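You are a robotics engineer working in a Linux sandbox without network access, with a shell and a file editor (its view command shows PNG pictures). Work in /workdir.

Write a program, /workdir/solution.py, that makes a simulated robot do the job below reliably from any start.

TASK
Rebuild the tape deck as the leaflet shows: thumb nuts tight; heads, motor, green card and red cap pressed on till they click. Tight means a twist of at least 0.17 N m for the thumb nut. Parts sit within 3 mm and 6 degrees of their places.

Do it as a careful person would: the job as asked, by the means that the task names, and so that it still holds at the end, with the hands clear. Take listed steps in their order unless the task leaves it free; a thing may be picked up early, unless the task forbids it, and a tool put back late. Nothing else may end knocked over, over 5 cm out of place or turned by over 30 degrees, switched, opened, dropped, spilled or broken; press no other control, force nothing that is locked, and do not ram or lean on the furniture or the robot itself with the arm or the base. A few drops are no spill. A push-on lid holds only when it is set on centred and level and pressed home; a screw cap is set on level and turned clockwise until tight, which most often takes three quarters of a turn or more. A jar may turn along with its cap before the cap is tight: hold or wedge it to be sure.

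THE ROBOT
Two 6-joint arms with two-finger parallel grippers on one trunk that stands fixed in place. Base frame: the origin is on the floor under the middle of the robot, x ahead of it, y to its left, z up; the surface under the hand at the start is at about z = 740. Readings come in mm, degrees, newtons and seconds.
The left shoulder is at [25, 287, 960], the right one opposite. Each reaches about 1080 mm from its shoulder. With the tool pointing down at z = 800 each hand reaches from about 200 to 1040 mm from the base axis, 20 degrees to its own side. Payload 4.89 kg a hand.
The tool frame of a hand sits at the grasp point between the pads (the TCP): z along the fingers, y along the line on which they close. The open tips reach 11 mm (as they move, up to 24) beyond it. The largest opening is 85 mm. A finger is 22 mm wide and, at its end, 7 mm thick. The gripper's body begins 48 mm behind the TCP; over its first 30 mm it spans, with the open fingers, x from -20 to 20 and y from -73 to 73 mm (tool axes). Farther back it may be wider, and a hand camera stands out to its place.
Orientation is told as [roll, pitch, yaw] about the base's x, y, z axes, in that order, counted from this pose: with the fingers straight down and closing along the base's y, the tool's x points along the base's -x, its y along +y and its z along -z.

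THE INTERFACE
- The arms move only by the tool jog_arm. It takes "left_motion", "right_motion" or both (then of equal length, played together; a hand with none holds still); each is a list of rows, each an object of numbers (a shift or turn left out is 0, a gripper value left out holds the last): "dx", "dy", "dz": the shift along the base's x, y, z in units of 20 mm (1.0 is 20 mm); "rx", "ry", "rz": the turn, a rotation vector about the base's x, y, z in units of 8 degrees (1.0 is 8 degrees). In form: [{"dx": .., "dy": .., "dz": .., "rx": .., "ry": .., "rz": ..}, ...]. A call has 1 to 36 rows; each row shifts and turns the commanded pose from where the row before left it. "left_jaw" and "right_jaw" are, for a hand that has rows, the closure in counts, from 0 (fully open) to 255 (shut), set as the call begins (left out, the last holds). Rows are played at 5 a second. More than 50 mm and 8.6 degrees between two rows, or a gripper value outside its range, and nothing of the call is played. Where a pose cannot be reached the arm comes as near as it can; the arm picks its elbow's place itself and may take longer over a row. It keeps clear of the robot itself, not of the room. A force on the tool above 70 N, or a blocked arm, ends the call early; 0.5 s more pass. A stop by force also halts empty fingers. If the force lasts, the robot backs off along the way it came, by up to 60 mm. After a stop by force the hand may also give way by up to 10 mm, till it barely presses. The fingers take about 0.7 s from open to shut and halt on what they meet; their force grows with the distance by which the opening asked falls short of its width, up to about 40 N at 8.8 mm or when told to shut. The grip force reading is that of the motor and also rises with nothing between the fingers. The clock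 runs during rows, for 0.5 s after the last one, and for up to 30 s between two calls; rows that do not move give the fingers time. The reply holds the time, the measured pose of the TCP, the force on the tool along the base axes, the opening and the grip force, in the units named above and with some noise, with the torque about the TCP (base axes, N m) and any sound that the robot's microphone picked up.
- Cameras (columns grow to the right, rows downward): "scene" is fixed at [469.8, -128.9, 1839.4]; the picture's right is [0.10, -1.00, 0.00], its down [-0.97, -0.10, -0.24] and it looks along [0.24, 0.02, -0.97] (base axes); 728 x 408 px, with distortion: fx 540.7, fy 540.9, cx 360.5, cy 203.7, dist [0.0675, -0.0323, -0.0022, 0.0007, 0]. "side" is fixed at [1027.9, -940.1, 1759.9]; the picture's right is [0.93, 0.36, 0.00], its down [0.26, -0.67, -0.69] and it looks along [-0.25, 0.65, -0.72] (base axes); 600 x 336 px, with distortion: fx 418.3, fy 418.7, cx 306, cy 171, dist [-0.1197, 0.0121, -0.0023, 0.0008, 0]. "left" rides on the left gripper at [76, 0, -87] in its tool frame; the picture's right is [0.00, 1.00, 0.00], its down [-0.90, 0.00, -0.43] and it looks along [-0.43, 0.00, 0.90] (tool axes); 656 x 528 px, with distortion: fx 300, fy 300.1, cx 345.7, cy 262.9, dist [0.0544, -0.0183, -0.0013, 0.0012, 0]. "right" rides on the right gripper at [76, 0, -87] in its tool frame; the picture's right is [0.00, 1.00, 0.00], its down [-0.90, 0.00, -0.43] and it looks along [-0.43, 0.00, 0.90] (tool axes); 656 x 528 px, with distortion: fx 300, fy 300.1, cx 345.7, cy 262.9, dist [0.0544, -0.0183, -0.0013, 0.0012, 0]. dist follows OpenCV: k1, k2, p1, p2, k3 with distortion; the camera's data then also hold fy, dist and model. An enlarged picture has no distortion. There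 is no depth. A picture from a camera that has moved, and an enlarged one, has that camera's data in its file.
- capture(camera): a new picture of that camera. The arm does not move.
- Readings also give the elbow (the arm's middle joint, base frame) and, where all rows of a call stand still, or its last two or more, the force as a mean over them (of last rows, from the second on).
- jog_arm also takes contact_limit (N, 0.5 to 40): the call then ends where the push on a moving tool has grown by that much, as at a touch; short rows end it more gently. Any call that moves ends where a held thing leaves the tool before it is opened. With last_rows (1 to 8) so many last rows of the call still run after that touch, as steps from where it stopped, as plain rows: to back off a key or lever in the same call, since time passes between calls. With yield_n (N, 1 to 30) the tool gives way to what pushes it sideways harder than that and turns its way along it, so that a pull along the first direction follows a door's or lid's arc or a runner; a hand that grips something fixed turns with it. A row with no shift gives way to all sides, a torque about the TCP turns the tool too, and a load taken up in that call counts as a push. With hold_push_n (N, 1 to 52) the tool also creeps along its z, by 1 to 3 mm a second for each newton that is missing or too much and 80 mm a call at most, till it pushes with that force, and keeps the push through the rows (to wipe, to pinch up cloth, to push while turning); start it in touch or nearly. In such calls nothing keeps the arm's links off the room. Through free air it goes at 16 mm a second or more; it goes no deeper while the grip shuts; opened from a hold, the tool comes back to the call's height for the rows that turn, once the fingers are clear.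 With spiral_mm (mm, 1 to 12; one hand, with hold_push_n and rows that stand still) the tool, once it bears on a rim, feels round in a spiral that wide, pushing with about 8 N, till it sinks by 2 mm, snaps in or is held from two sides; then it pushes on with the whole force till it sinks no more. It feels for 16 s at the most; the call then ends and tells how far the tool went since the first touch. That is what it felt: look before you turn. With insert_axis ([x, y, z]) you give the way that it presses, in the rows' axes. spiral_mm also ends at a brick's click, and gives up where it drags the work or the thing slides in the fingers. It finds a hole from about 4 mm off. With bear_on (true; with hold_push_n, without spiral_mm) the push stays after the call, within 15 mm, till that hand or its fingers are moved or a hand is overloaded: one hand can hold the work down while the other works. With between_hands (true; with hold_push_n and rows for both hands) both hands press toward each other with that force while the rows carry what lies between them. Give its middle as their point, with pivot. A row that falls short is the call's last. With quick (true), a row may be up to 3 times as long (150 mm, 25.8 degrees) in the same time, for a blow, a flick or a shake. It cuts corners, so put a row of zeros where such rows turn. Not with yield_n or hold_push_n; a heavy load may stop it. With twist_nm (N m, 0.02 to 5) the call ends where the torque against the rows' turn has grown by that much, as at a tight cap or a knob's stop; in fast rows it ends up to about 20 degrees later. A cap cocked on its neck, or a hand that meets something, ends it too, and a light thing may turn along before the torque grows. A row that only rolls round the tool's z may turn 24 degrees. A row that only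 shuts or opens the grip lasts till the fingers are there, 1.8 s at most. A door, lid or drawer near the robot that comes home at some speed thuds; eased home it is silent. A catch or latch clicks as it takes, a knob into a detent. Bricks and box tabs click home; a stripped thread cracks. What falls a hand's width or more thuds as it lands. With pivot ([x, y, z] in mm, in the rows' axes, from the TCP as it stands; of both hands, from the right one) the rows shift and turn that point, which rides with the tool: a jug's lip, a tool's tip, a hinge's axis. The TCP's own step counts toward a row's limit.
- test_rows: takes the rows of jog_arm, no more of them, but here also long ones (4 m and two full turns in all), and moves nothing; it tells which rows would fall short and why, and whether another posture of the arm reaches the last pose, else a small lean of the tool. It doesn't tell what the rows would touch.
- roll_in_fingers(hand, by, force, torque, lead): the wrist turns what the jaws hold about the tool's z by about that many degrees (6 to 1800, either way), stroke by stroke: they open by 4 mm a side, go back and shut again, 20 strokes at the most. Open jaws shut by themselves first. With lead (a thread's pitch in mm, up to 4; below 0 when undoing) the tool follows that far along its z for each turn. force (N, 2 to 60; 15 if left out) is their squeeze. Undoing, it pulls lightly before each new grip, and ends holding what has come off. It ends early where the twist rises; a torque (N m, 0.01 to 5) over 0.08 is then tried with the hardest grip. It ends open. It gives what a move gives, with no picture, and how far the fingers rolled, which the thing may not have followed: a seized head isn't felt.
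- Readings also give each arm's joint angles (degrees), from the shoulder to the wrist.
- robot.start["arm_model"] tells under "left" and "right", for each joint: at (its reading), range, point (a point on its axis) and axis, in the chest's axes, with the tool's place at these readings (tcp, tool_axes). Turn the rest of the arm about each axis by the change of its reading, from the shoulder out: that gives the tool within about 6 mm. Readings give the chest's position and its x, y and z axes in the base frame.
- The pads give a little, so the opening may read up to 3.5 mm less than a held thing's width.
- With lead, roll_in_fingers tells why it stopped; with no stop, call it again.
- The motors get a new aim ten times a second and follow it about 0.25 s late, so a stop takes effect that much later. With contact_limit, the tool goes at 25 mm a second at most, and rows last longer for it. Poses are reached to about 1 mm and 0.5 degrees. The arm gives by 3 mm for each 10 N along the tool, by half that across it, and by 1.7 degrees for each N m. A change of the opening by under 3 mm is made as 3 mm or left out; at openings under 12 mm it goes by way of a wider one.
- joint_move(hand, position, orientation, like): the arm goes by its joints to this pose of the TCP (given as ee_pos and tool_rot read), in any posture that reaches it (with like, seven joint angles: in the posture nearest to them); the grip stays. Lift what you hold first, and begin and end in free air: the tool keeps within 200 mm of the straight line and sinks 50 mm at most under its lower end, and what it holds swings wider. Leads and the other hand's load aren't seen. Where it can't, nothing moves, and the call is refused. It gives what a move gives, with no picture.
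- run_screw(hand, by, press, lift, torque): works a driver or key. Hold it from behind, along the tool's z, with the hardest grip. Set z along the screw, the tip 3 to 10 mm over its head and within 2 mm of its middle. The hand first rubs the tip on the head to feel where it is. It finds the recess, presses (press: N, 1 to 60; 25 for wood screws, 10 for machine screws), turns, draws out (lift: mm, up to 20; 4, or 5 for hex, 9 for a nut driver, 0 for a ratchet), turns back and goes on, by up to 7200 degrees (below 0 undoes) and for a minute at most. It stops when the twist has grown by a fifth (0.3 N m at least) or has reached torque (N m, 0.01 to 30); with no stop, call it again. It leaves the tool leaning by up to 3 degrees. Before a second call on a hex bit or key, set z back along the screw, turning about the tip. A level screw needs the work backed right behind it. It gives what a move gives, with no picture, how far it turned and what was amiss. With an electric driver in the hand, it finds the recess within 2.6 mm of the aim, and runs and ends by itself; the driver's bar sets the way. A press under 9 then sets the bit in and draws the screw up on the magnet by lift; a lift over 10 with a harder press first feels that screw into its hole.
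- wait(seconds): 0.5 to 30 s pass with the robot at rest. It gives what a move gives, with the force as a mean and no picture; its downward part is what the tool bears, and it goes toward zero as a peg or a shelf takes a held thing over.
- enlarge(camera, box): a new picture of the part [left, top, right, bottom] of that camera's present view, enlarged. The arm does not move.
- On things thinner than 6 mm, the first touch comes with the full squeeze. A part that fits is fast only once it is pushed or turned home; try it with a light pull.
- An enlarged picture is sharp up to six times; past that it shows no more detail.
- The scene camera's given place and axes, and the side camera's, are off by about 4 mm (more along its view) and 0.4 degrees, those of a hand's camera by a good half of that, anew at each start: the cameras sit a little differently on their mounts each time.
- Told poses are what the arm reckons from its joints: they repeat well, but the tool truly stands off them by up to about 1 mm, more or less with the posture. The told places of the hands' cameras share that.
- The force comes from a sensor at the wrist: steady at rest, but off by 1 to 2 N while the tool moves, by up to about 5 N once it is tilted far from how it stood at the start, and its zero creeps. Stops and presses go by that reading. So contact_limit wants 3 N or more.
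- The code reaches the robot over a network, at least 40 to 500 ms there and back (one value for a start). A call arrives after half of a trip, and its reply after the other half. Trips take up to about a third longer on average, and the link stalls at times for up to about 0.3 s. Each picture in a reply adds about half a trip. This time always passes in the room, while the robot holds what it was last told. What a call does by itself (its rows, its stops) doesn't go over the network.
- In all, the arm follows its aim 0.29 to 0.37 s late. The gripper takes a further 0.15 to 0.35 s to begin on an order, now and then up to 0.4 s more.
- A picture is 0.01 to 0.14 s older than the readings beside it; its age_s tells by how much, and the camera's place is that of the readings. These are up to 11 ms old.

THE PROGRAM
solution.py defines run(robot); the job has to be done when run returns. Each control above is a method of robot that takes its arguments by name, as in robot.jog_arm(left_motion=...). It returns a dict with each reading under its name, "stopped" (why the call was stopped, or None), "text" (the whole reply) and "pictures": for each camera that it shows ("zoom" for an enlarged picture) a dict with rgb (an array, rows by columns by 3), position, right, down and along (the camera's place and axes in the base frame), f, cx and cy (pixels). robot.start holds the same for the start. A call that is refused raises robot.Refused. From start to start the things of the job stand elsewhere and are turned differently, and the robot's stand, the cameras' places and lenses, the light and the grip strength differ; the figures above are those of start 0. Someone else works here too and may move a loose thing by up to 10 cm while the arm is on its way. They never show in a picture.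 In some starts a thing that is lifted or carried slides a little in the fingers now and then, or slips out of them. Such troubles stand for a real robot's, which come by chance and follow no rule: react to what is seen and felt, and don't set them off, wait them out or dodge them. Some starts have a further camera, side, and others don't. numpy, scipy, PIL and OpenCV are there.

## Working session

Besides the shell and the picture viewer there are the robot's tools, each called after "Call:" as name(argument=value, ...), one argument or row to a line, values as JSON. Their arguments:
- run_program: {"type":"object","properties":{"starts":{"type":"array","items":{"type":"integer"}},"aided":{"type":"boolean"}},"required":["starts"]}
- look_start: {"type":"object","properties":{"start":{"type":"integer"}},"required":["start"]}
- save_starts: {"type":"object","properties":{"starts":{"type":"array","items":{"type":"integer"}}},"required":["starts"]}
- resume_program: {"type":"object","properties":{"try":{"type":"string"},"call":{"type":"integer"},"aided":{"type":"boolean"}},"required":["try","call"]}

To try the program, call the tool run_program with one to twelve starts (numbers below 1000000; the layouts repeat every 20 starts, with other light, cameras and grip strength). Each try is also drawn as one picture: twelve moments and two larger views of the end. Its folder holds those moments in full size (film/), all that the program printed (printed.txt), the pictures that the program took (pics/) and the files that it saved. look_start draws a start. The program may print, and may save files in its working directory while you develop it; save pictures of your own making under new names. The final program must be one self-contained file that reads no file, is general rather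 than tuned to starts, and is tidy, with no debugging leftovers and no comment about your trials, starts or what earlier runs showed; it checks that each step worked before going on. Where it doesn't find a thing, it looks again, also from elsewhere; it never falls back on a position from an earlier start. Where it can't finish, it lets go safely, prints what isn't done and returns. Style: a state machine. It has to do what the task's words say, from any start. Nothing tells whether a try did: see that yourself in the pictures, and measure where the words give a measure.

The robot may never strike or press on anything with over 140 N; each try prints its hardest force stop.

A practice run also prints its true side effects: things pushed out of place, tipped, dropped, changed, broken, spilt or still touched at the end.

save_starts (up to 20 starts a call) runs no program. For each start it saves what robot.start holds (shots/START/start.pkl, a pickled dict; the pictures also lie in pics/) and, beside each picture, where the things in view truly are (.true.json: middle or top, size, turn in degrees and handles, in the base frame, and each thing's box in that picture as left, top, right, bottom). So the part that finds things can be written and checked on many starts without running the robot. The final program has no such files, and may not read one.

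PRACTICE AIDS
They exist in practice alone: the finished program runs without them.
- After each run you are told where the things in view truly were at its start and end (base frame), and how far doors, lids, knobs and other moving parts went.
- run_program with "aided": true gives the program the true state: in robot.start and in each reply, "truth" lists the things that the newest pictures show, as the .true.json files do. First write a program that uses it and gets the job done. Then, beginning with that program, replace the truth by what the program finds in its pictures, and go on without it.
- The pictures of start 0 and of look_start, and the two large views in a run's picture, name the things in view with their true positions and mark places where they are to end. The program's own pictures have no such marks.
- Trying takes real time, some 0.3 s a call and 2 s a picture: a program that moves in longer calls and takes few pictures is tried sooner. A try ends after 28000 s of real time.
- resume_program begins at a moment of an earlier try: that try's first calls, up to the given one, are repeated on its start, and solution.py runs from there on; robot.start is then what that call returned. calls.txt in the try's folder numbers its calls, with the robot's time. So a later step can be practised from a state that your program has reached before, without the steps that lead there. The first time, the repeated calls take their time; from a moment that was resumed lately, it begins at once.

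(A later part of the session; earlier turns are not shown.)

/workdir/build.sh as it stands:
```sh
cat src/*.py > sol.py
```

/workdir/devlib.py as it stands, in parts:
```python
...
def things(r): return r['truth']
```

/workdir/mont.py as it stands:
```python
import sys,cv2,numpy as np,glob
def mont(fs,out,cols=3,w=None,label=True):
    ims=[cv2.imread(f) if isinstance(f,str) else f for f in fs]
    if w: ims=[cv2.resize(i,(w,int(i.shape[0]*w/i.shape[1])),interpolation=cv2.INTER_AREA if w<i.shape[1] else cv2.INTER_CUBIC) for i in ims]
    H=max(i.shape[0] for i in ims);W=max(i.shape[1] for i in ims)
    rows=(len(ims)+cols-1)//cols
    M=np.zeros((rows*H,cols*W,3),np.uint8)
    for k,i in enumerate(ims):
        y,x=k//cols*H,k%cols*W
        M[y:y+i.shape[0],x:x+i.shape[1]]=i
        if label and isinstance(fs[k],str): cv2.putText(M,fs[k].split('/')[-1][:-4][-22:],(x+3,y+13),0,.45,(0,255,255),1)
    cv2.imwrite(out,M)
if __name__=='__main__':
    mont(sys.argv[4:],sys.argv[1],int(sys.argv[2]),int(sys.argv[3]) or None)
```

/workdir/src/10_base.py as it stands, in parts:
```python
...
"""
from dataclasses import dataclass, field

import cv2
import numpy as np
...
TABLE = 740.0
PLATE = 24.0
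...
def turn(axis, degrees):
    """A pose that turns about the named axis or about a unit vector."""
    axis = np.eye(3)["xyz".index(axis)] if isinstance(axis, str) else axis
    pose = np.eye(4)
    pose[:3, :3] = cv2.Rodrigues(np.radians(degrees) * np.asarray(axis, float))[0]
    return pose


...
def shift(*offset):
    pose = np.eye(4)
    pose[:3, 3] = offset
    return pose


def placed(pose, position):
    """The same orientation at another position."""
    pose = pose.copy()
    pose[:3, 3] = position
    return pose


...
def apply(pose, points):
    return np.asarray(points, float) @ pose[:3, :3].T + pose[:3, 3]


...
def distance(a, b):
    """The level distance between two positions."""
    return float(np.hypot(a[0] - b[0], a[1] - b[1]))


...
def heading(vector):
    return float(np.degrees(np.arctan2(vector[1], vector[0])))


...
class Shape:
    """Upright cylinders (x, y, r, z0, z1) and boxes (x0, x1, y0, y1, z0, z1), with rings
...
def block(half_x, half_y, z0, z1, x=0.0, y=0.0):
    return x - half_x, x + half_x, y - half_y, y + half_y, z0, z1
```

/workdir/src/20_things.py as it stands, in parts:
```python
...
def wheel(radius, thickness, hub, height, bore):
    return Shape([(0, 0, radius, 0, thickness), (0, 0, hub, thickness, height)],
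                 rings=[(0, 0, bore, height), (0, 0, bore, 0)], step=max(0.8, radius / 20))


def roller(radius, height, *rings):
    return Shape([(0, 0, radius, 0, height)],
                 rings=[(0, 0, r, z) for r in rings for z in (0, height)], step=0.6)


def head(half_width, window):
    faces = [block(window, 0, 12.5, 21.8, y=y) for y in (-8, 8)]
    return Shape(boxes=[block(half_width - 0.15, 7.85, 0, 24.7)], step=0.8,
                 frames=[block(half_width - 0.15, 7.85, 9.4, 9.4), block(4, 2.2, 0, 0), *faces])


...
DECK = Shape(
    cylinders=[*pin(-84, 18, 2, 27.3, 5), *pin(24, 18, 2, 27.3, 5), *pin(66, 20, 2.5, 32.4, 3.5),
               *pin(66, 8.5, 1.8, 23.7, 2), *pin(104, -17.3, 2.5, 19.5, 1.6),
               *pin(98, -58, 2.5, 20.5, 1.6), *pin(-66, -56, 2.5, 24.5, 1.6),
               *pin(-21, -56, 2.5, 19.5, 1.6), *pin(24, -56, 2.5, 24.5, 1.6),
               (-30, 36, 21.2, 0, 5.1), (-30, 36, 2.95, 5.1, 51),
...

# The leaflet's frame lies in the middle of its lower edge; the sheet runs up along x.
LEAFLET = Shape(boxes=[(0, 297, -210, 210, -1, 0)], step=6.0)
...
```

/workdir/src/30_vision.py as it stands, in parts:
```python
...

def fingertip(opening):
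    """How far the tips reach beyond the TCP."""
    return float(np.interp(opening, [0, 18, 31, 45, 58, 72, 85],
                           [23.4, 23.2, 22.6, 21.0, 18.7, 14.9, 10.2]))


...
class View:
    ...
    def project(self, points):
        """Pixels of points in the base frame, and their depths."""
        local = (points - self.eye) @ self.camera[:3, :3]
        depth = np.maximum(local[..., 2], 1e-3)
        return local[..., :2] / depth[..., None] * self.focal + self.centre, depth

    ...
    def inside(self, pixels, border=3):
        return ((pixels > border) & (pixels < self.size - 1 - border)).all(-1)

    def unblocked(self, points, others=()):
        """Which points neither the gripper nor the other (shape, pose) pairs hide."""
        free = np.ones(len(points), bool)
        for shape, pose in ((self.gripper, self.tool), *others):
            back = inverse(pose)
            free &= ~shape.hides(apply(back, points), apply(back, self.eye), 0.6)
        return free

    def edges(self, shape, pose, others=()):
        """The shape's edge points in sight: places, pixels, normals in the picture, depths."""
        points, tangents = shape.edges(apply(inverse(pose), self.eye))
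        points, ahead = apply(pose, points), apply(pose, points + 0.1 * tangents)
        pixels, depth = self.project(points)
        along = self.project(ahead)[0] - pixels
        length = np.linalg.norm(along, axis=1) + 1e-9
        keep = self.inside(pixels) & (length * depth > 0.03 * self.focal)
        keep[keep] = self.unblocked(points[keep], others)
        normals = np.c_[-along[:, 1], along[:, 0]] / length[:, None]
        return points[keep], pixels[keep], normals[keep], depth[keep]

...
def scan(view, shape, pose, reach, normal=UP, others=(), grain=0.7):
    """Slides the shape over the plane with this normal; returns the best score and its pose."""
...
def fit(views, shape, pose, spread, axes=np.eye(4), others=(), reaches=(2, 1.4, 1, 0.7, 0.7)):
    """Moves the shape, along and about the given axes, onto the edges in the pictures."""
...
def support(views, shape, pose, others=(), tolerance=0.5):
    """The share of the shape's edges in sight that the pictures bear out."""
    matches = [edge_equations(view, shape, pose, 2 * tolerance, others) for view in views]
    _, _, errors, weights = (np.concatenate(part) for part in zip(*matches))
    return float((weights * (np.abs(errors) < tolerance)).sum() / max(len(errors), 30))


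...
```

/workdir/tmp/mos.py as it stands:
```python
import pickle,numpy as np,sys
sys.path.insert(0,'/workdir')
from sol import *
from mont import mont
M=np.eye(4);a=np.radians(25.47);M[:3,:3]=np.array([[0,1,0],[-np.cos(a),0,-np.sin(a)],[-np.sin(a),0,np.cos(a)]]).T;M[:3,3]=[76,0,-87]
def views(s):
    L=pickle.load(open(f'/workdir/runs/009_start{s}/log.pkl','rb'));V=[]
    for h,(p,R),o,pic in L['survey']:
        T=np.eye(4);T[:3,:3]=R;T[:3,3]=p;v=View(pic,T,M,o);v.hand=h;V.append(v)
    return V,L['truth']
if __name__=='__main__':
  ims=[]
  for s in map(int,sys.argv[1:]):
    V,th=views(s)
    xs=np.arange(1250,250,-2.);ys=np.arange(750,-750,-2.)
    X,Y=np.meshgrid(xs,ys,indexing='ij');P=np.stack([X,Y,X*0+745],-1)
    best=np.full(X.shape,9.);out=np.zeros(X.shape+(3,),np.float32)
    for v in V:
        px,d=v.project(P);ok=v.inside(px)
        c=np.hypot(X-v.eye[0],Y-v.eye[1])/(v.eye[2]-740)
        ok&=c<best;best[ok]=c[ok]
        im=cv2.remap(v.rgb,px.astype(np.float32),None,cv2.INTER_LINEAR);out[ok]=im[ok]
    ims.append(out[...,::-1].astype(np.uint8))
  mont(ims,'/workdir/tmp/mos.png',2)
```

View /workdir/tmp/m.png

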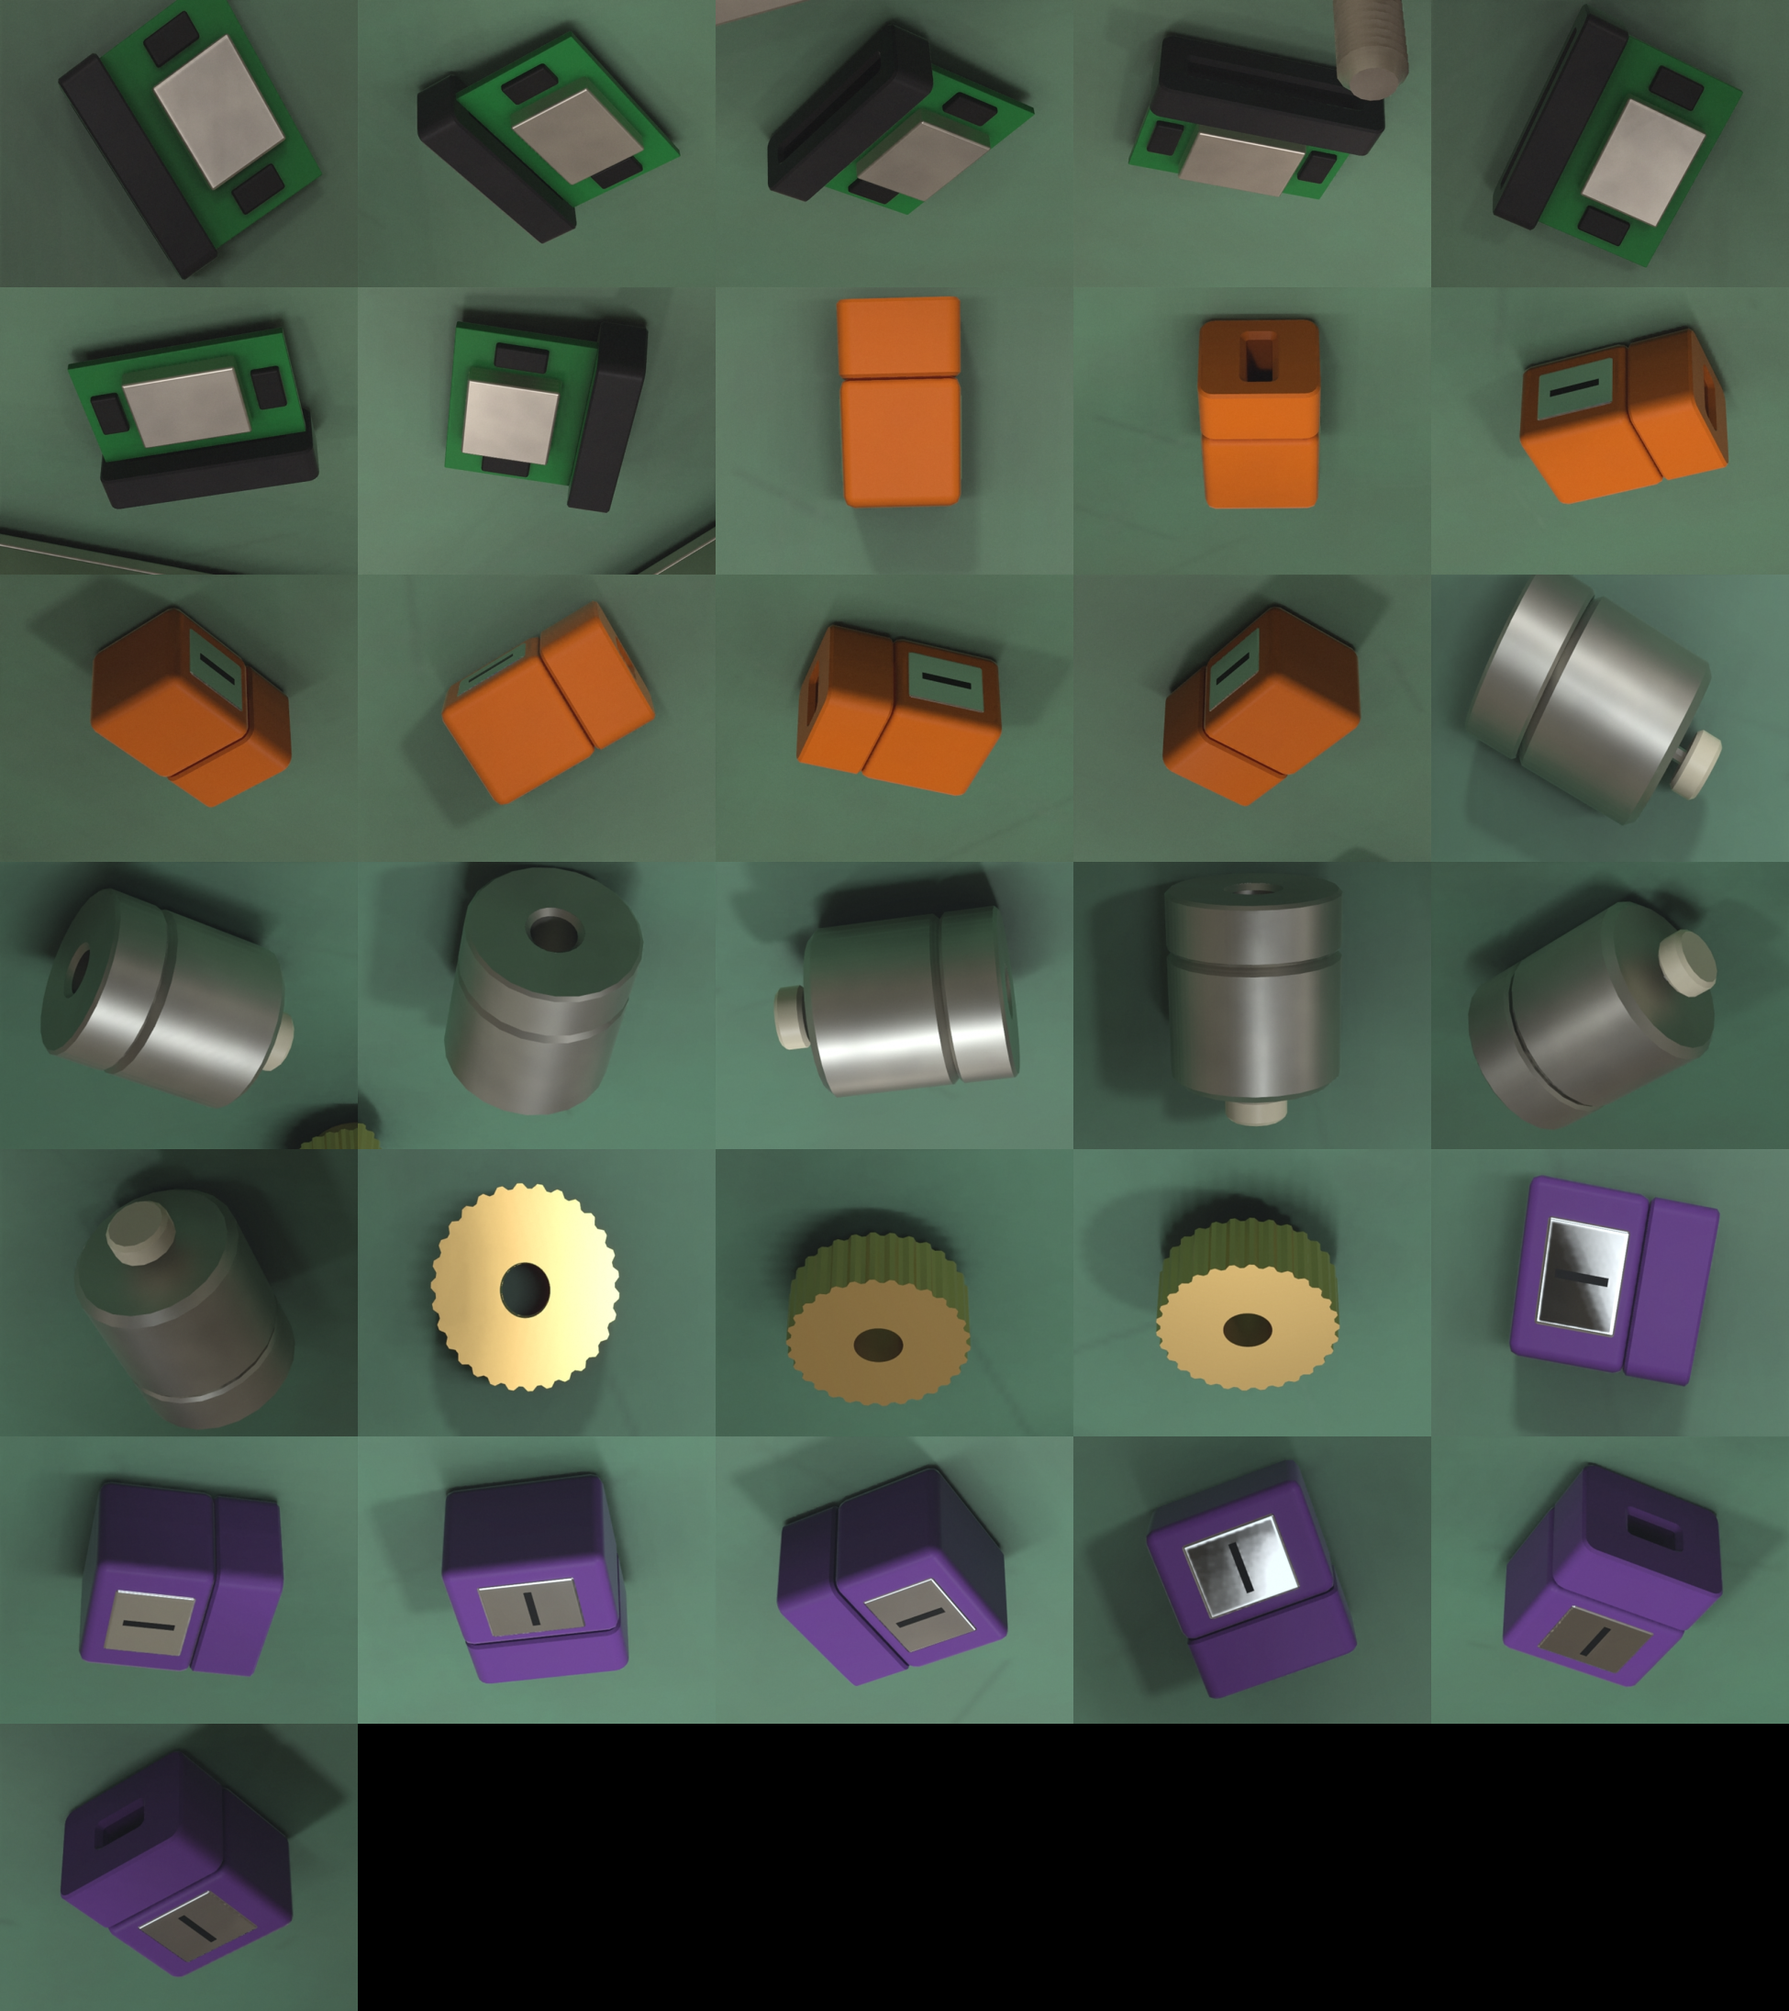

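```bash
cd /workdir && python3 - <<'E'
s=open('src/20_things.py').read()
s=s[:s.index("# The leaflet's frame lies")]
s+='''# The leaflet's frame lies on the table under its lower edge; the sheet leans back along x.
LEAFLET = Shape(boxes=[(x, x + 6, -213, 213, 0, min(17 + 1.74 * x, 268)) for x in range(0, 200, 6)],
                step=50.0)

FALLEN, ON_ITS_SIDE = turn("x", 90), turn("y", 90)


@dataclass(eq=False)
class Kind:
    """A kind of part. Its frame lies in the middle of its foot, with z up as it is mounted."""
    name: str
    shape: Shape
    tint: tuple = None      # against the table's: log red / green, log blue / green, log green
    widths: tuple = ()      # between the pads: one if it is round, else along x and along y
    hold: float = 0.0       # the height of the fingertips when it is held from above
    rests: tuple = ()       # the ways it may lie, other than upright

    @property
    def round(self):
        return len(self.widths) == 1

    def resting(self, rest, spot, yaw, floor=TABLE):
        """Its pose when it lies so, with its middle over the spot."""
        pose = turn("z", yaw) @ rest
        middle, lowest = apply(pose, self.shape.middle), apply(pose, self.shape.outline)[:, 2].min()
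        return placed(pose, (spot[0] - middle[0], spot[1] - middle[1], floor - lowest))


DULL_DRUM = Kind("dull drum half", wheel(30.8, 14, 11.7, 24, 3.3), (0.29, 0.14, -0.04), (23.4,), 15.5)
SHINY_DRUM = Kind("shiny drum half", wheel(30.8, 14, 19, 23, 3.3), (-0.4, -0.2, -0.3), (38,), 15.2)
NUT = Kind("thumb nut", Shape([(0, 0, 6, 0, 5), (0, 0, 12.3, 5, 14)], rings=[(0, 0, 3.35, 14)]),
           (0.45, -0.24, 0.25), (25,), 3, (FALLEN,))
PINCH_ROLLER = Kind("pinch roller", roller(8.5, 21.9, 2.9, 5), (0.26, 0.16, -0.9), (17,), 6, (FALLEN,))
GUIDE_ROLLER = Kind("guide roller", roller(6.5, 20.7, 2.33), (0.28, 0.02, 0.1), (13,), 6, (FALLEN,))
AUDIO_HEAD = Kind("audio head", head(11, 6.5), (0.48, 0.56, -0.6), (22, 16), 10, (FALLEN, ON_ITS_SIDE))
ERASE_HEAD = Kind("erase head", head(7, 4.3), (0.85, -0.6, -0.2), (14, 16), 10, (FALLEN, ON_ITS_SIDE))
CAP = Kind("red cap", roller(6.45, 10.2), (1.2, 0.06, -0.7), (13,), 2, (FALLEN,))
CARD = Kind("green card", Shape(
    boxes=[block(19.8, 5.9, 0, 8.1), block(19, 0.8, 8.1, 29.3), block(9.8, 4, 13.5, 26.4),
           block(2.5, 2, 16, 24.9, -14.5), block(2.5, 2, 16, 24.9, 14.5)]),
    (-0.45, -0.25, -0.35), (40, 8), 13, (turn("x", 95),))
MOTOR = Kind("motor", Shape([(0, 0, 12.1, 0, 26), (0, 0, 4.5, 29.2, 32.7)],
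                            rings=[(0, 0, 3.2, 0), (0, 0, 12.1, 8.8)]),
             (0.29, 0.09, 0.0), (24.2,), 10, (FALLEN,))
BLACK_REEL = Kind("black reel table", wheel(23.8, 5, 8.4, 21, 2.83), (0.26, 0.22, -0.95), (17,), 7)
WHITE_REEL = Kind("white reel table", wheel(23.8, 5, 8.4, 21, 2.83), (0.29, 0.14, 0.42), (17,), 7)
IDLER = Kind("idler gear", wheel(18.8, 5, 7.05, 16, 2.83), (0.52, -0.9, 0.1), (14,), 6.5)
SMALL_GEAR = Kind("small gear", wheel(12.7, 5, 6.4, 16, 2.83), (-0.13, 0.78, -0.48), (13,), 6.5)
CAM_GEAR = Kind("large cam gear", wheel(25.7, 5, 8, 17, 2.83), (0.25, 0.19, 0.0), (16,), 6.5)
BAR = Kind("bridge bar", Shape(boxes=[block(129.7, 8.8, 0, 9)], step=2.0,
                               rings=[(x, 0, r, 9) for x in (-119, 119) for r in (3.4, 4.2)]),
           (0.26, 0.2, -0.36), (260, 18), 1.5)


@dataclass(eq=False)
class Step:
    """One part of the leaflet, and where on the deck it belongs."""
    kind: Kind
    place: tuple            # of its foot
    pin_top: float
    fastening: str = ""


STEPS = (
    Step(DULL_DRUM, (-30, 36, 5.1), 52), Step(SHINY_DRUM, (-30, 36, 19.1), 52),
    Step(NUT, (-30, 36, 42.1), 52, "screw"),
    Step(PINCH_ROLLER, (66, 20, 3.5), 32.4),
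    Step(GUIDE_ROLLER, (-84, 18, 5), 27.3), Step(GUIDE_ROLLER, (24, 18, 5), 27.3),
    Step(AUDIO_HEAD, (34, 54, 1.1), 8.2, "press"), Step(ERASE_HEAD, (-116, -4, 1.1), 8.2, "press"),
    Step(CAP, (66, 20, 26), 32.4, "press"),
    Step(CARD, (-98, 50, 1.1), 6.8, "press"), Step(MOTOR, (110, 22, 1.1), 7.5, "press"),
    Step(BLACK_REEL, (24, -56, 1.6), 24.5), Step(IDLER, (-21, -56, 1.6), 19.5),
    Step(WHITE_REEL, (-66, -56, 1.6), 24.5),
    Step(SMALL_GEAR, (104, -17.3, 1.6), 19.5), Step(CAM_GEAR, (98, -58, 1.6), 20.5),
    Step(BAR, (0, 82, 35), 54),
    Step(NUT, (-119, 82, 44), 54, "screw"), Step(NUT, (119, 82, 44), 54, "screw"),
)
KINDS = tuple(dict.fromkeys(step.kind for step in STEPS))
'''
open('src/20_things.py','w').write(s)

s=open('src/30_vision.py').read()
s=s.replace('''    def edges(self, shape, pose, others=()):
        """The shape's edge points in sight''','''    def per_mm(self, point):
        """Pixels to the millimetre at the point."""
        return self.focal / float(self.project(point)[1])

    @cached_property
    def tints(self):
        """Each pixel's log red / green, log blue / green and log green, less the table's."""
        logs = np.log(cv2.GaussianBlur(self.rgb, (0, 0), 1.2) + 6)
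        red, green, blue = cv2.split(logs)
        tints = np.dstack([red - green, blue - green, green])
        sample = tints[::4, ::4]
        table = sample[(np.abs(sample[..., :2] - TABLE_TINT) < 0.13).all(2)]
        return tints - np.float32(np.median(table, 0) if len(table) > 300 else (*TABLE_TINT, 4.5))

    @cached_property
    def foreign(self):
        """The pixels that do not show the bare table."""
        mask = np.hypot(self.tints[..., 0], self.tints[..., 1]) > 0.11
        return cv2.morphologyEx(mask.astype(np.uint8), cv2.MORPH_CLOSE, disc(2)) > 0

    def tinted(self, tint):
        """The pixels that may show a thing of this tint."""
        room = np.float32([0.07 + 0.15 * abs(tint[0]), 0.08 + 0.2 * abs(tint[1]), 0.5])
        return cv2.inRange(self.tints, tuple(map(float, tint - room)), tuple(map(float, tint + room))) > 0

    def silhouette(self, *placements, grow=0):
        """The pixels that the (shape, pose) pairs cover."""
        mask = np.zeros(self.size[::-1], np.uint8)
        for shape, pose in placements:
            for solid in shape.solids:
                pixels, depth = self.project(apply(pose, solid))
                if (depth > 5).sum() > 2:
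                    cv2.fillConvexPoly(mask, cv2.convexHull(pixels[depth > 5].round().astype(np.int32)), 1)
        return (cv2.dilate(mask, disc(grow)) if grow else mask) > 0

    def edges(self, shape, pose, others=()):
        """The shape's edge points in sight''')
s=s.replace('''def fingertip(opening):''','''TABLE_TINT = (-0.24, -0.26)


def disc(radius):
    return cv2.getStructuringElement(cv2.MORPH_ELLIPSE, (2 * int(radius) + 1,) * 2)


def fingertip(opening):''')
open('src/30_vision.py','w').write(s)
s=open('src/10_base.py').read()
s=s.replace("from dataclasses import dataclass, field\n","from dataclasses import dataclass, field\nfrom functools import cached_property\n")
open('src/10_base.py','w').write(s)
E
cat > src/40_scene.py <<'E'

# ---------------------------------------------------------------- the scene

GRID_CORNER, GRID_SIZE = np.array([200.0, -800.0]), (1100, 1600)
LEVEL = (20, 20, 1e-4, 1e-4, 1e-4, 20)


class Trouble(Exception):
    """Something did not go as planned."""


@dataclass(eq=False)
class Thing:
    kind: Kind
    pose: np.ndarray

    @property
    def middle(self):
        return apply(self.pose, self.kind.shape.middle)

    @property
    def upright(self):
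        return self.pose[2, 2] > 0.95


def placements(things):
    return [(thing.kind.shape, thing.pose) for thing in things]


def from_above(view, mask, height):
    """A mask of the view, cast on the level grid of 1 mm cells at this height."""
    lens = np.array([[view.focal, 0, view.centre[0]], [0, view.focal, view.centre[1]], [0, 0, 1]])
    plane = np.c_[[0, 1, 0], [1, 0, 0], (*GRID_CORNER, height) - view.eye]
    return cv2.warpPerspective(mask.astype(np.uint8), lens @ view.camera[:3, :3].T @ plane, GRID_SIZE[::-1],
                               flags=cv2.INTER_NEAREST | cv2.WARP_INVERSE_MAP) > 0


def chart(views, height, known=()):
    """The cells that some view shows, and those of them that some view shows as bare table."""
    seen, bare = np.zeros((2, *GRID_SIZE), bool)
    for view in views:
        clear = ~view.silhouette((view.gripper, view.tool), *known, grow=6)
        seen |= from_above(view, clear, height)
        bare |= from_above(view, clear & ~view.foreign, height)
    return seen, bare


def patches(mask, smallest):
    """The outlines, in the base frame, of the mask's patches of at least this area."""
    outlines = cv2.findContours(mask.astype(np.uint8), cv2.RETR_EXTERNAL, cv2.CHAIN_APPROX_NONE)[0]
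    return [np.float32(outline[:, 0, ::-1] + GRID_CORNER) for outline in outlines
            if cv2.contourArea(outline) >= smallest]


def cells(points):
    """Points of the base frame as the corners of a polygon on the grid."""
    return (np.asarray(points)[:, :2] - GRID_CORNER)[:, ::-1].round().astype(np.int32)


def rectangle(outline):
    """The middle, the length, the width and the heading of the rectangle round an outline."""
    middle, (length, width), yaw = cv2.minAreaRect(outline)
    return (middle, length, width, yaw) if length > width else (middle, width, length, yaw + 90)


def best_view(views, point, radius, others=()):
    """The view that shows all round the point best, if any does."""
    around = point + radius * np.array([[0, 0, 0], [1, 0, 0], [-1, 0, 0], [0, 1, 0], [0, -1, 0]])
    showing = [view for view in views if view.inside(view.project(around)[0]).all()
               and view.unblocked(around, others).sum() >= 4]
    return max(showing, default=None, key=lambda view: view.focal * (view.eye[2] - point[2])
               / np.sum((view.eye - point) ** 2))


def likeness(view, kind, pose, others, covered):
    """How well the picture bears out such a part there, from 0 to about 1: by its edges, by its
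    colour, and by the table showing round it but not through it."""
    per_mm = view.per_mm(apply(pose, kind.shape.middle))
    body = view.silhouette((kind.shape, pose))
    near, far = (cv2.dilate(body.astype(np.uint8), disc(2 + mm * per_mm)) > 0 for mm in (0.5, 3))
    rim, body = far & ~near & ~covered, body & ~covered
    if not body.any():
        return 0.0
    outline = view.foreign[body].mean() - (view.foreign[rim].mean() if rim.any() else 0)
    colour = min(1.0, view.tinted(kind.tint)[body].mean() / 0.2)
    edges = support([view], kind.shape, pose, others, max(0.5, 1.2 / per_mm))
    return float(np.sqrt(colour) * (outline + edges) / 2)


def recognise(view, patch, others, covered):
    """The likeliest part that lies at the patch, and its likeness."""
    spot, length, _, direction = rectangle(patch)
    middle = np.array([*spot, TABLE + 8])
    per_mm = view.per_mm(middle)
    region = np.zeros(view.size[::-1], np.uint8)
    cv2.fillPoly(region, [view.project(np.c_[patch, 0 * patch[:, 0] + middle[2]])[0].astype(np.int32)], 1)
    region = (cv2.dilate(region, disc(4 * per_mm)) > 0) & ~covered
    best = 0.0, None
    for kind in KINDS:
        extent = np.ptp(kind.shape.outline, axis=0)
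        tinted = (view.tinted(kind.tint) & region).sum() / per_mm ** 2
        if extent[0] > 1.8 * length + 10 or tinted < 0.06 * extent[0] * extent[1]:
            continue
        guesses = []
        for rest in (np.eye(4), *kind.rests):
            yaws = range(0, 360, 12) if rest[2, 2] < 0.5 else [0] if kind.round else range(0, 180, 12)
            for yaw in (direction + np.array([-1, 0, 1]) if kind is BAR else yaws):
                pose = kind.resting(rest, spot, yaw)
                guesses.append(scan(view, kind.shape, pose, 5 + abs(length - extent[0]) / 2, others=others))
        for _, pose in sorted(guesses, key=lambda guess: -guess[0])[:4]:
            pose = fit([view], kind.shape, pose, LEVEL, others=others)
            score = likeness(view, kind, pose, others, covered)
            if score > best[0]:
                best = score, Thing(kind, pose)
    return best


class Scene:
    """What is known of the table: the deck, the leaflet, the mounted and the loose things."""

    def __init__(self, views):
        _, bare = chart(views, TABLE + 4)
        outlines = patches(cv2.morphologyEx(bare.astype(np.uint8), cv2.MORPH_OPEN, disc(8)), 20000)
        if not outlines:
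            raise Trouble("the table is not in sight")
        table = np.zeros(GRID_SIZE, np.uint8)
        cv2.fillConvexPoly(table, cv2.convexHull(cells(np.vstack(outlines))), 1)
        self.table = cv2.erode(table, disc(4)) > 0
        self.deck = self._find_deck(views)
        self.leaflet = self._find_leaflet(views)
        self.mounted = {}
        self.loose = []

    def _large_patches(self, views, height):
        seen, bare = chart(views, height)
        solid = cv2.morphologyEx((self.table & seen & ~bare).astype(np.uint8), cv2.MORPH_CLOSE, disc(4))
        return [rectangle(outline) for outline in patches(cv2.morphologyEx(solid, cv2.MORPH_OPEN, disc(40)), 1)]

    def _find_deck(self, views):
        guesses = []
        for middle, length, width, yaw in self._large_patches(views, TABLE + PLATE - 2):
            if abs(length - 270) < 30 and abs(width - 190) < 30:
                for flip in (0, 180):
                    pose = placed(turn("z", yaw + flip), (*middle, TABLE + PLATE))
                    near = sorted(views, key=lambda view: distance(view.eye, middle))[:6]
                    guesses.append((np.mean([support([view], DECK, fit([view], DECK, pose, LEVEL, reaches=(6, 4, 2)),
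                                                     tolerance=1.2) for view in near]), pose))
        if not guesses:
            raise Trouble("the chassis is not in sight")
        return max(guesses, key=lambda guess: guess[0])[1]

    def _find_leaflet(self, views):
        for middle, length, width, yaw in self._large_patches(views, TABLE + 4):
            if length > 350:
                back = turn("z", yaw + (90 if np.sin(np.radians(yaw)) < 0 else -90))
                return placed(back, (*middle, TABLE)) @ shift(-width / 2, 0, 0)
        raise Trouble("the leaflet is not in sight")

    def fixtures(self):
        """The (shape, pose) pairs of the deck, of what is mounted on it and of the leaflet."""
        mounted = [(step.kind.shape, self.deck @ pose) for step, pose in self.mounted.items()]
        return [(DECK, self.deck), *mounted, (LEAFLET, self.leaflet)]

    def notice(self, views, held=()):
        """Renews the loose things wherever these views show the table."""
        fixtures = self.fixtures() + list(held)
        self.loose = [thing for thing in self.loose if not best_view(
            views, thing.middle, thing.kind.shape.radius, fixtures)]
        seen, bare = chart(views, TABLE + 8, fixtures + placements(self.loose))
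        unknown = cv2.morphologyEx((self.table & seen & ~bare).astype(np.uint8), cv2.MORPH_CLOSE, disc(3))
        for patch in patches(unknown, 30):
            spot, radius = cv2.minEnclosingCircle(patch)
            view = best_view(views, np.array([*spot, TABLE + 8]), 0.7 * radius)
            if view:
                covered = view.silhouette((view.gripper, view.tool), *fixtures, grow=3)
                score, thing = recognise(view, patch, fixtures[:-1], covered)
                thing = thing if score > 0.45 else Thing(Kind("unknown", roller(radius, 25)), shift(*spot, TABLE))
                thing.score = score
                self.loose.append(thing)
E
sh build.sh; cat > tmp/sv.py <<'E'
import sys,time;sys.path.insert(0,'/workdir/tmp')
from mos import *
np.set_printoptions(precision=1,suppress=True,linewidth=200)
for s in map(int,sys.argv[1:]):
    V,th=views(s);t0=time.time()
    sc=Scene(V);t1=time.time();sc.notice(V)
    print(s,'deck',sc.deck[:3,3],round(heading(sc.deck[:,0]),1),th[0]['centre'],th[0]['yaw'],'leaf',sc.leaflet[:3,3],round(heading(sc.leaflet[:,0]),1),'t %.1f %.1f'%(t1-t0,time.time()-t1),len(sc.loose))
    out=[]
    for t in sc.loose:
        q=min(th,key=lambda q:distance(q['centre'],t.middle));d=distance(q['centre'],t.middle)
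        ok=(d<6 and set(t.kind.name.split())&set(q['name'].split())) or (d>20 and t.kind in(NUT,CARD))
        out.append('%s%s %.2f'%(t.kind.name[:7],'' if t.upright else '_',t.score)+('' if ok else ' !!%s %s d%.0f'%(q['name'],t.middle,d)))
    print('   ','; '.join(sorted(out)))
E
python3 tmp/sv.py 20 21 22 23 24 25 26 27 28 29
```

```text
20 deck [755.2 -60.6 764. ] 179.0 [757.0, -58.0, 779.0] 179.0 leaf [922.  -10.5 740. ] 2.1 t 1.4 11.6 20
    audio h_ 0.87; black r 0.82; bridge  0.90; dull dr 0.97; erase h_ 0.89; green c_ 0.66; guide r 0.94; guide r 0.99; idler g 0.85; large c 0.91; motor_ 0.80; pinch r 0.93; red cap 0.96; shiny d 0.90; small g 0.73; thumb n 0.89; thumb n 0.89; thumb n 0.89; unknown 0.00 !!guide roller [883.   33.5 752.5] d99; white r 0.82
21 deck [807.8 -73.8 764. ] -88.1 [809.0, -75.0, 779.0] -88.0 leaf [ 992.2 -185.4  740. ] 3.2 t 1.2 12.4 19
    audio h_ 0.90; black r 0.85; bridge  0.89; dull dr 0.89; erase h_ 0.91; green c_ 0.74; guide r 0.87; guide r 0.90; idler g 0.82; large c 0.89; motor_ 0.79; pinch r 0.96; red cap 0.87; shiny d 0.94; small g 0.73; thumb n 0.90; thumb n 0.90; thumb n 0.97; white r 0.76
22 deck [707.3 -44.6 764. ] -91.4 [710.0, -42.0, 779.0] -91.0 leaf [874. -66. 740.] 0.0 t 1.3 11.8 19
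    audio h_ 0.65; black r 0.70; bridge  0.93; dull dr 0.95; erase h_ 0.97; green c_ 0.63; guide r 0.89; guide r 0.91; idler g 0.72; large c 0.89; motor_ 0.76; pinch r 0.95; red cap 0.99; shiny d 0.93; small g 0.68; thumb n 0.90; thumb n 0.92; thumb n 0.96; white r 0.78
23 deck [796.5  87.  764. ] -90.0 [800.0, 86.0, 779.0] -90.0 leaf [993.8 126.6 740. ] -2.8 t 1.2 11.2 19
    audio h_ 0.97; black r 0.67; bridge  0.95; dull dr 0.96; erase h_ 0.91; green c_ 0.67; guide r 0.91; guide r 0.94; idler g 0.84; large c 0.82 !!large cam gear [647.3 183.2 748.5] d6; motor 0.65 !!pinch roller [ 750.2 -233.2  756.4] d74; motor_ 0.79; pinch r 0.75; red cap 0.94; shiny d 0.83; small g 0.74; thumb n 0.88; thumb n 0.97; white r 0.74
24 deck [724.6 -43.7 764. ] -85.9 [725.0, -44.0, 779.0] -86.0 leaf [933.6 -61.9 740. ] -2.2 t 1.2 10.4 19
    audio h_ 0.94; black r 0.90; bridge  0.94; dull dr 0.89; erase h_ 0.80; green c_ 0.64; guide r 0.92; guide r 0.93; idler g 0.96; large c 0.92; motor_ 0.72; pinch r 0.95; red cap 0.98; shiny d 0.92; small g 0.74; thumb n 0.88; thumb n 0.90; thumb n 0.95; white r 0.86
25 deck [ 711.8 -125.5  764. ] 106.6 [711.0, -125.0, 779.0] 107.0 leaf [906.6 -77.4 740. ] -8.5 t 1.1 10.8 19
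    audio h_ 0.91; black r 0.76; bridge  0.94; dull dr 0.95; erase h_ 0.98; green c_ 0.64; guide r 0.94; guide r 0.95; idler g 0.83; large c 0.88; motor_ 0.85; pinch r 0.97; red cap 0.99; shiny d 0.93; small g 0.81; thumb n 0.89; thumb n 0.91; thumb n 0.93; white r 0.82
26 deck [692.  -16.6 764. ] -89.2 [690.0, -16.0, 779.0] -90.0 leaf [883.5   5.9 740. ] -0.2 t 1.1 10.9 20
    audio h_ 0.88; black r 0.52; bridge  0.91; dull dr 0.96; erase h_ 0.92; green c_ 0.57; guide r 0.88; guide r 0.97; idler g 0.77; large c 0.88; motor_ 0.89; pinch r 0.85; red cap 0.98; shiny d 0.91; small g 0.80; thumb n 0.73; thumb n 0.94; unknown 0.00 !!guide roller [ 635.5 -248.5  752.5] d50; unknown 0.00 !!guide roller [752.5 118.  752.5] d52; white r 0.81
27 deck [710.6  21.3 764. ] -0.6 [712.0, 22.0, 779.0] -1.0 leaf [912.  -71.7 740. ] 0.3 t 1.1 10.4 20
    audio h_ 0.89; black r 0.74; bridge  0.92; dull dr 0.95; erase h_ 0.83; green c_ 0.62; guide r 0.93; guide r 0.93; idler g 0.83; large c 0.86; motor 0.48 !!dull drum half [640.2 451.5 756.4] d108; motor 0.69 !!reel table [ 528.3 -261.2  756.4] d80; motor_ 0.83; pinch r 0.90; red cap 0.98; shiny d 0.94; small g 0.71; thumb n 0.91; unknown 0.00 !!deck chassis [812.5 -74.  752.5] d139; white r 0.73
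28 deck [687.4  75.8 764. ] -87.1 [688.0, 76.0, 779.0] -87.0 leaf [883.4  82.6 740. ] 1.5 t 1.1 12.1 21
    audio h_ 0.84; black r 0.71; bridge  0.88; dull dr 0.95; erase h_ 0.96; green c_ 0.64; guide r 0.88; guide r 0.94; idler g 0.83; large c 0.79 !!reel table [ 631.3 -298.8  748.5] d6; large c 0.99; motor 0.56 !!reel table [ 698.5 -219.9  756.4] d99; motor_ 0.67; pinch r 0.96; red cap 0.95; shiny d 0.93; small g 0.73; thumb n 0.90; unknown 0.18 !!dull drum half [716.  500.  752.5] d125; unknown 0.29 !!shiny drum half [1134.5 -150.   752.5] d275; unknown 0.31 !!shiny drum half [1135.  -251.   752.5] d251
29 deck [ 732.6 -113.1  764. ] -88.1 [736.0, -113.0, 779.0] -88.0 leaf [ 922.  -127.2  740. ] 1.5 t 1.1 11.8 21
    audio h_ 0.86; black r 0.66; dull dr 0.95; erase h_ 0.85; green c_ 0.60; guide r 0.91; guide r 0.92; idler g 0.73; large c 0.94; motor_ 0.84; motor_ 0.90; pinch r 0.83; red cap 0.94; shiny d 0.95; small g 0.86; thumb n 0.88; thumb n 0.94; thumb n 0.95; unknown 0.00 !!audio head [ 687.  -252.5  752.5] d75; unknown 0.00 !!audio head [ 711.  -253.   752.5] d84; white r 0.79
```

```bash
cd /workdir && cat > tmp/sv2.py <<'E'
import sys,time;sys.path.insert(0,'/workdir/tmp')
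from mos import *
ims=[]
for s,x,y in [(23,750,-233),(26,635,-248),(26,752,118),(27,640,451),(27,528,-261),(27,812,-74),(28,631,-299),(28,698,-220),(28,716,500),(29,700,-252),(29,550,-100),(20,883,33)]:
    V,th=views(s);p=np.array([x,y,748.]);v=best_view(V,p,10);c=v.project(p)[0].astype(int)
    im=cv2.getRectSubPix(v.rgb,(140,140),tuple(map(float,c)))[...,::-1].astype(np.uint8)
    ims.append(cv2.resize(im,None,fx=2.2,fy=2.2,interpolation=cv2.INTER_CUBIC)); print(s,v.rgb[c[1]+5,c[0]+5],v.tints[c[1]+5,c[0]+5])
print([t for t in views(29)[1] if t['name'] in('bridge bar','loading motor')])
mont(ims,'/workdir/tmp/m.png',6)
E
python3 tmp/sv2.py
```

```text
23 [80. 63. 32.] [ 0.39098978 -0.21005774 -0.39886665]
26 [95. 81. 43.] [ 0.2966466  -0.20141315  0.17455006]
26 [152. 134. 114.] [0.26097965 0.10448194 0.23107147]
27 [255. 255. 225.] [0.20655823 0.12575102 0.5905328 ]
27 [86. 65. 31.] [ 0.40364695 -0.23032212 -0.51176167]
27 [178. 165. 142.] [0.2918005  0.10356641 0.11860132]
28 [194. 183. 168.] [0.28412604 0.14581132 0.39779472]
28 [92. 84. 55.] [0.28530717 0.06367946 0.20928621]
28 [244. 243. 171.] [ 0.22441411 -0.10124683  0.7755594 ]
29 [64. 71. 55.] [ 0.17081404  0.02276278 -0.37400246]
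29 [ 96. 124. 101.] [ 0.01818299  0.02771974 -0.06608868]
20 [20. 27. 16.] [ 0.1080544  -0.01874733 -0.70379925]
[{'name': 'bridge bar', 'centre': [599.0, -131.0, 744.0], 'size': [260.0, 18.0, 9.0], 'yaw': -86.0, 'tilt': 0, 'foot_top_z': [740.0, 749.0]}, {'name': 'loading motor', 'centre': [538.0, -228.0, 752.0], 'size': [24.0, 24.0, 33.0], 'yaw': 125.0, 'tilt': 90, 'foot_top_z': [740.0, 764.0]}]
```

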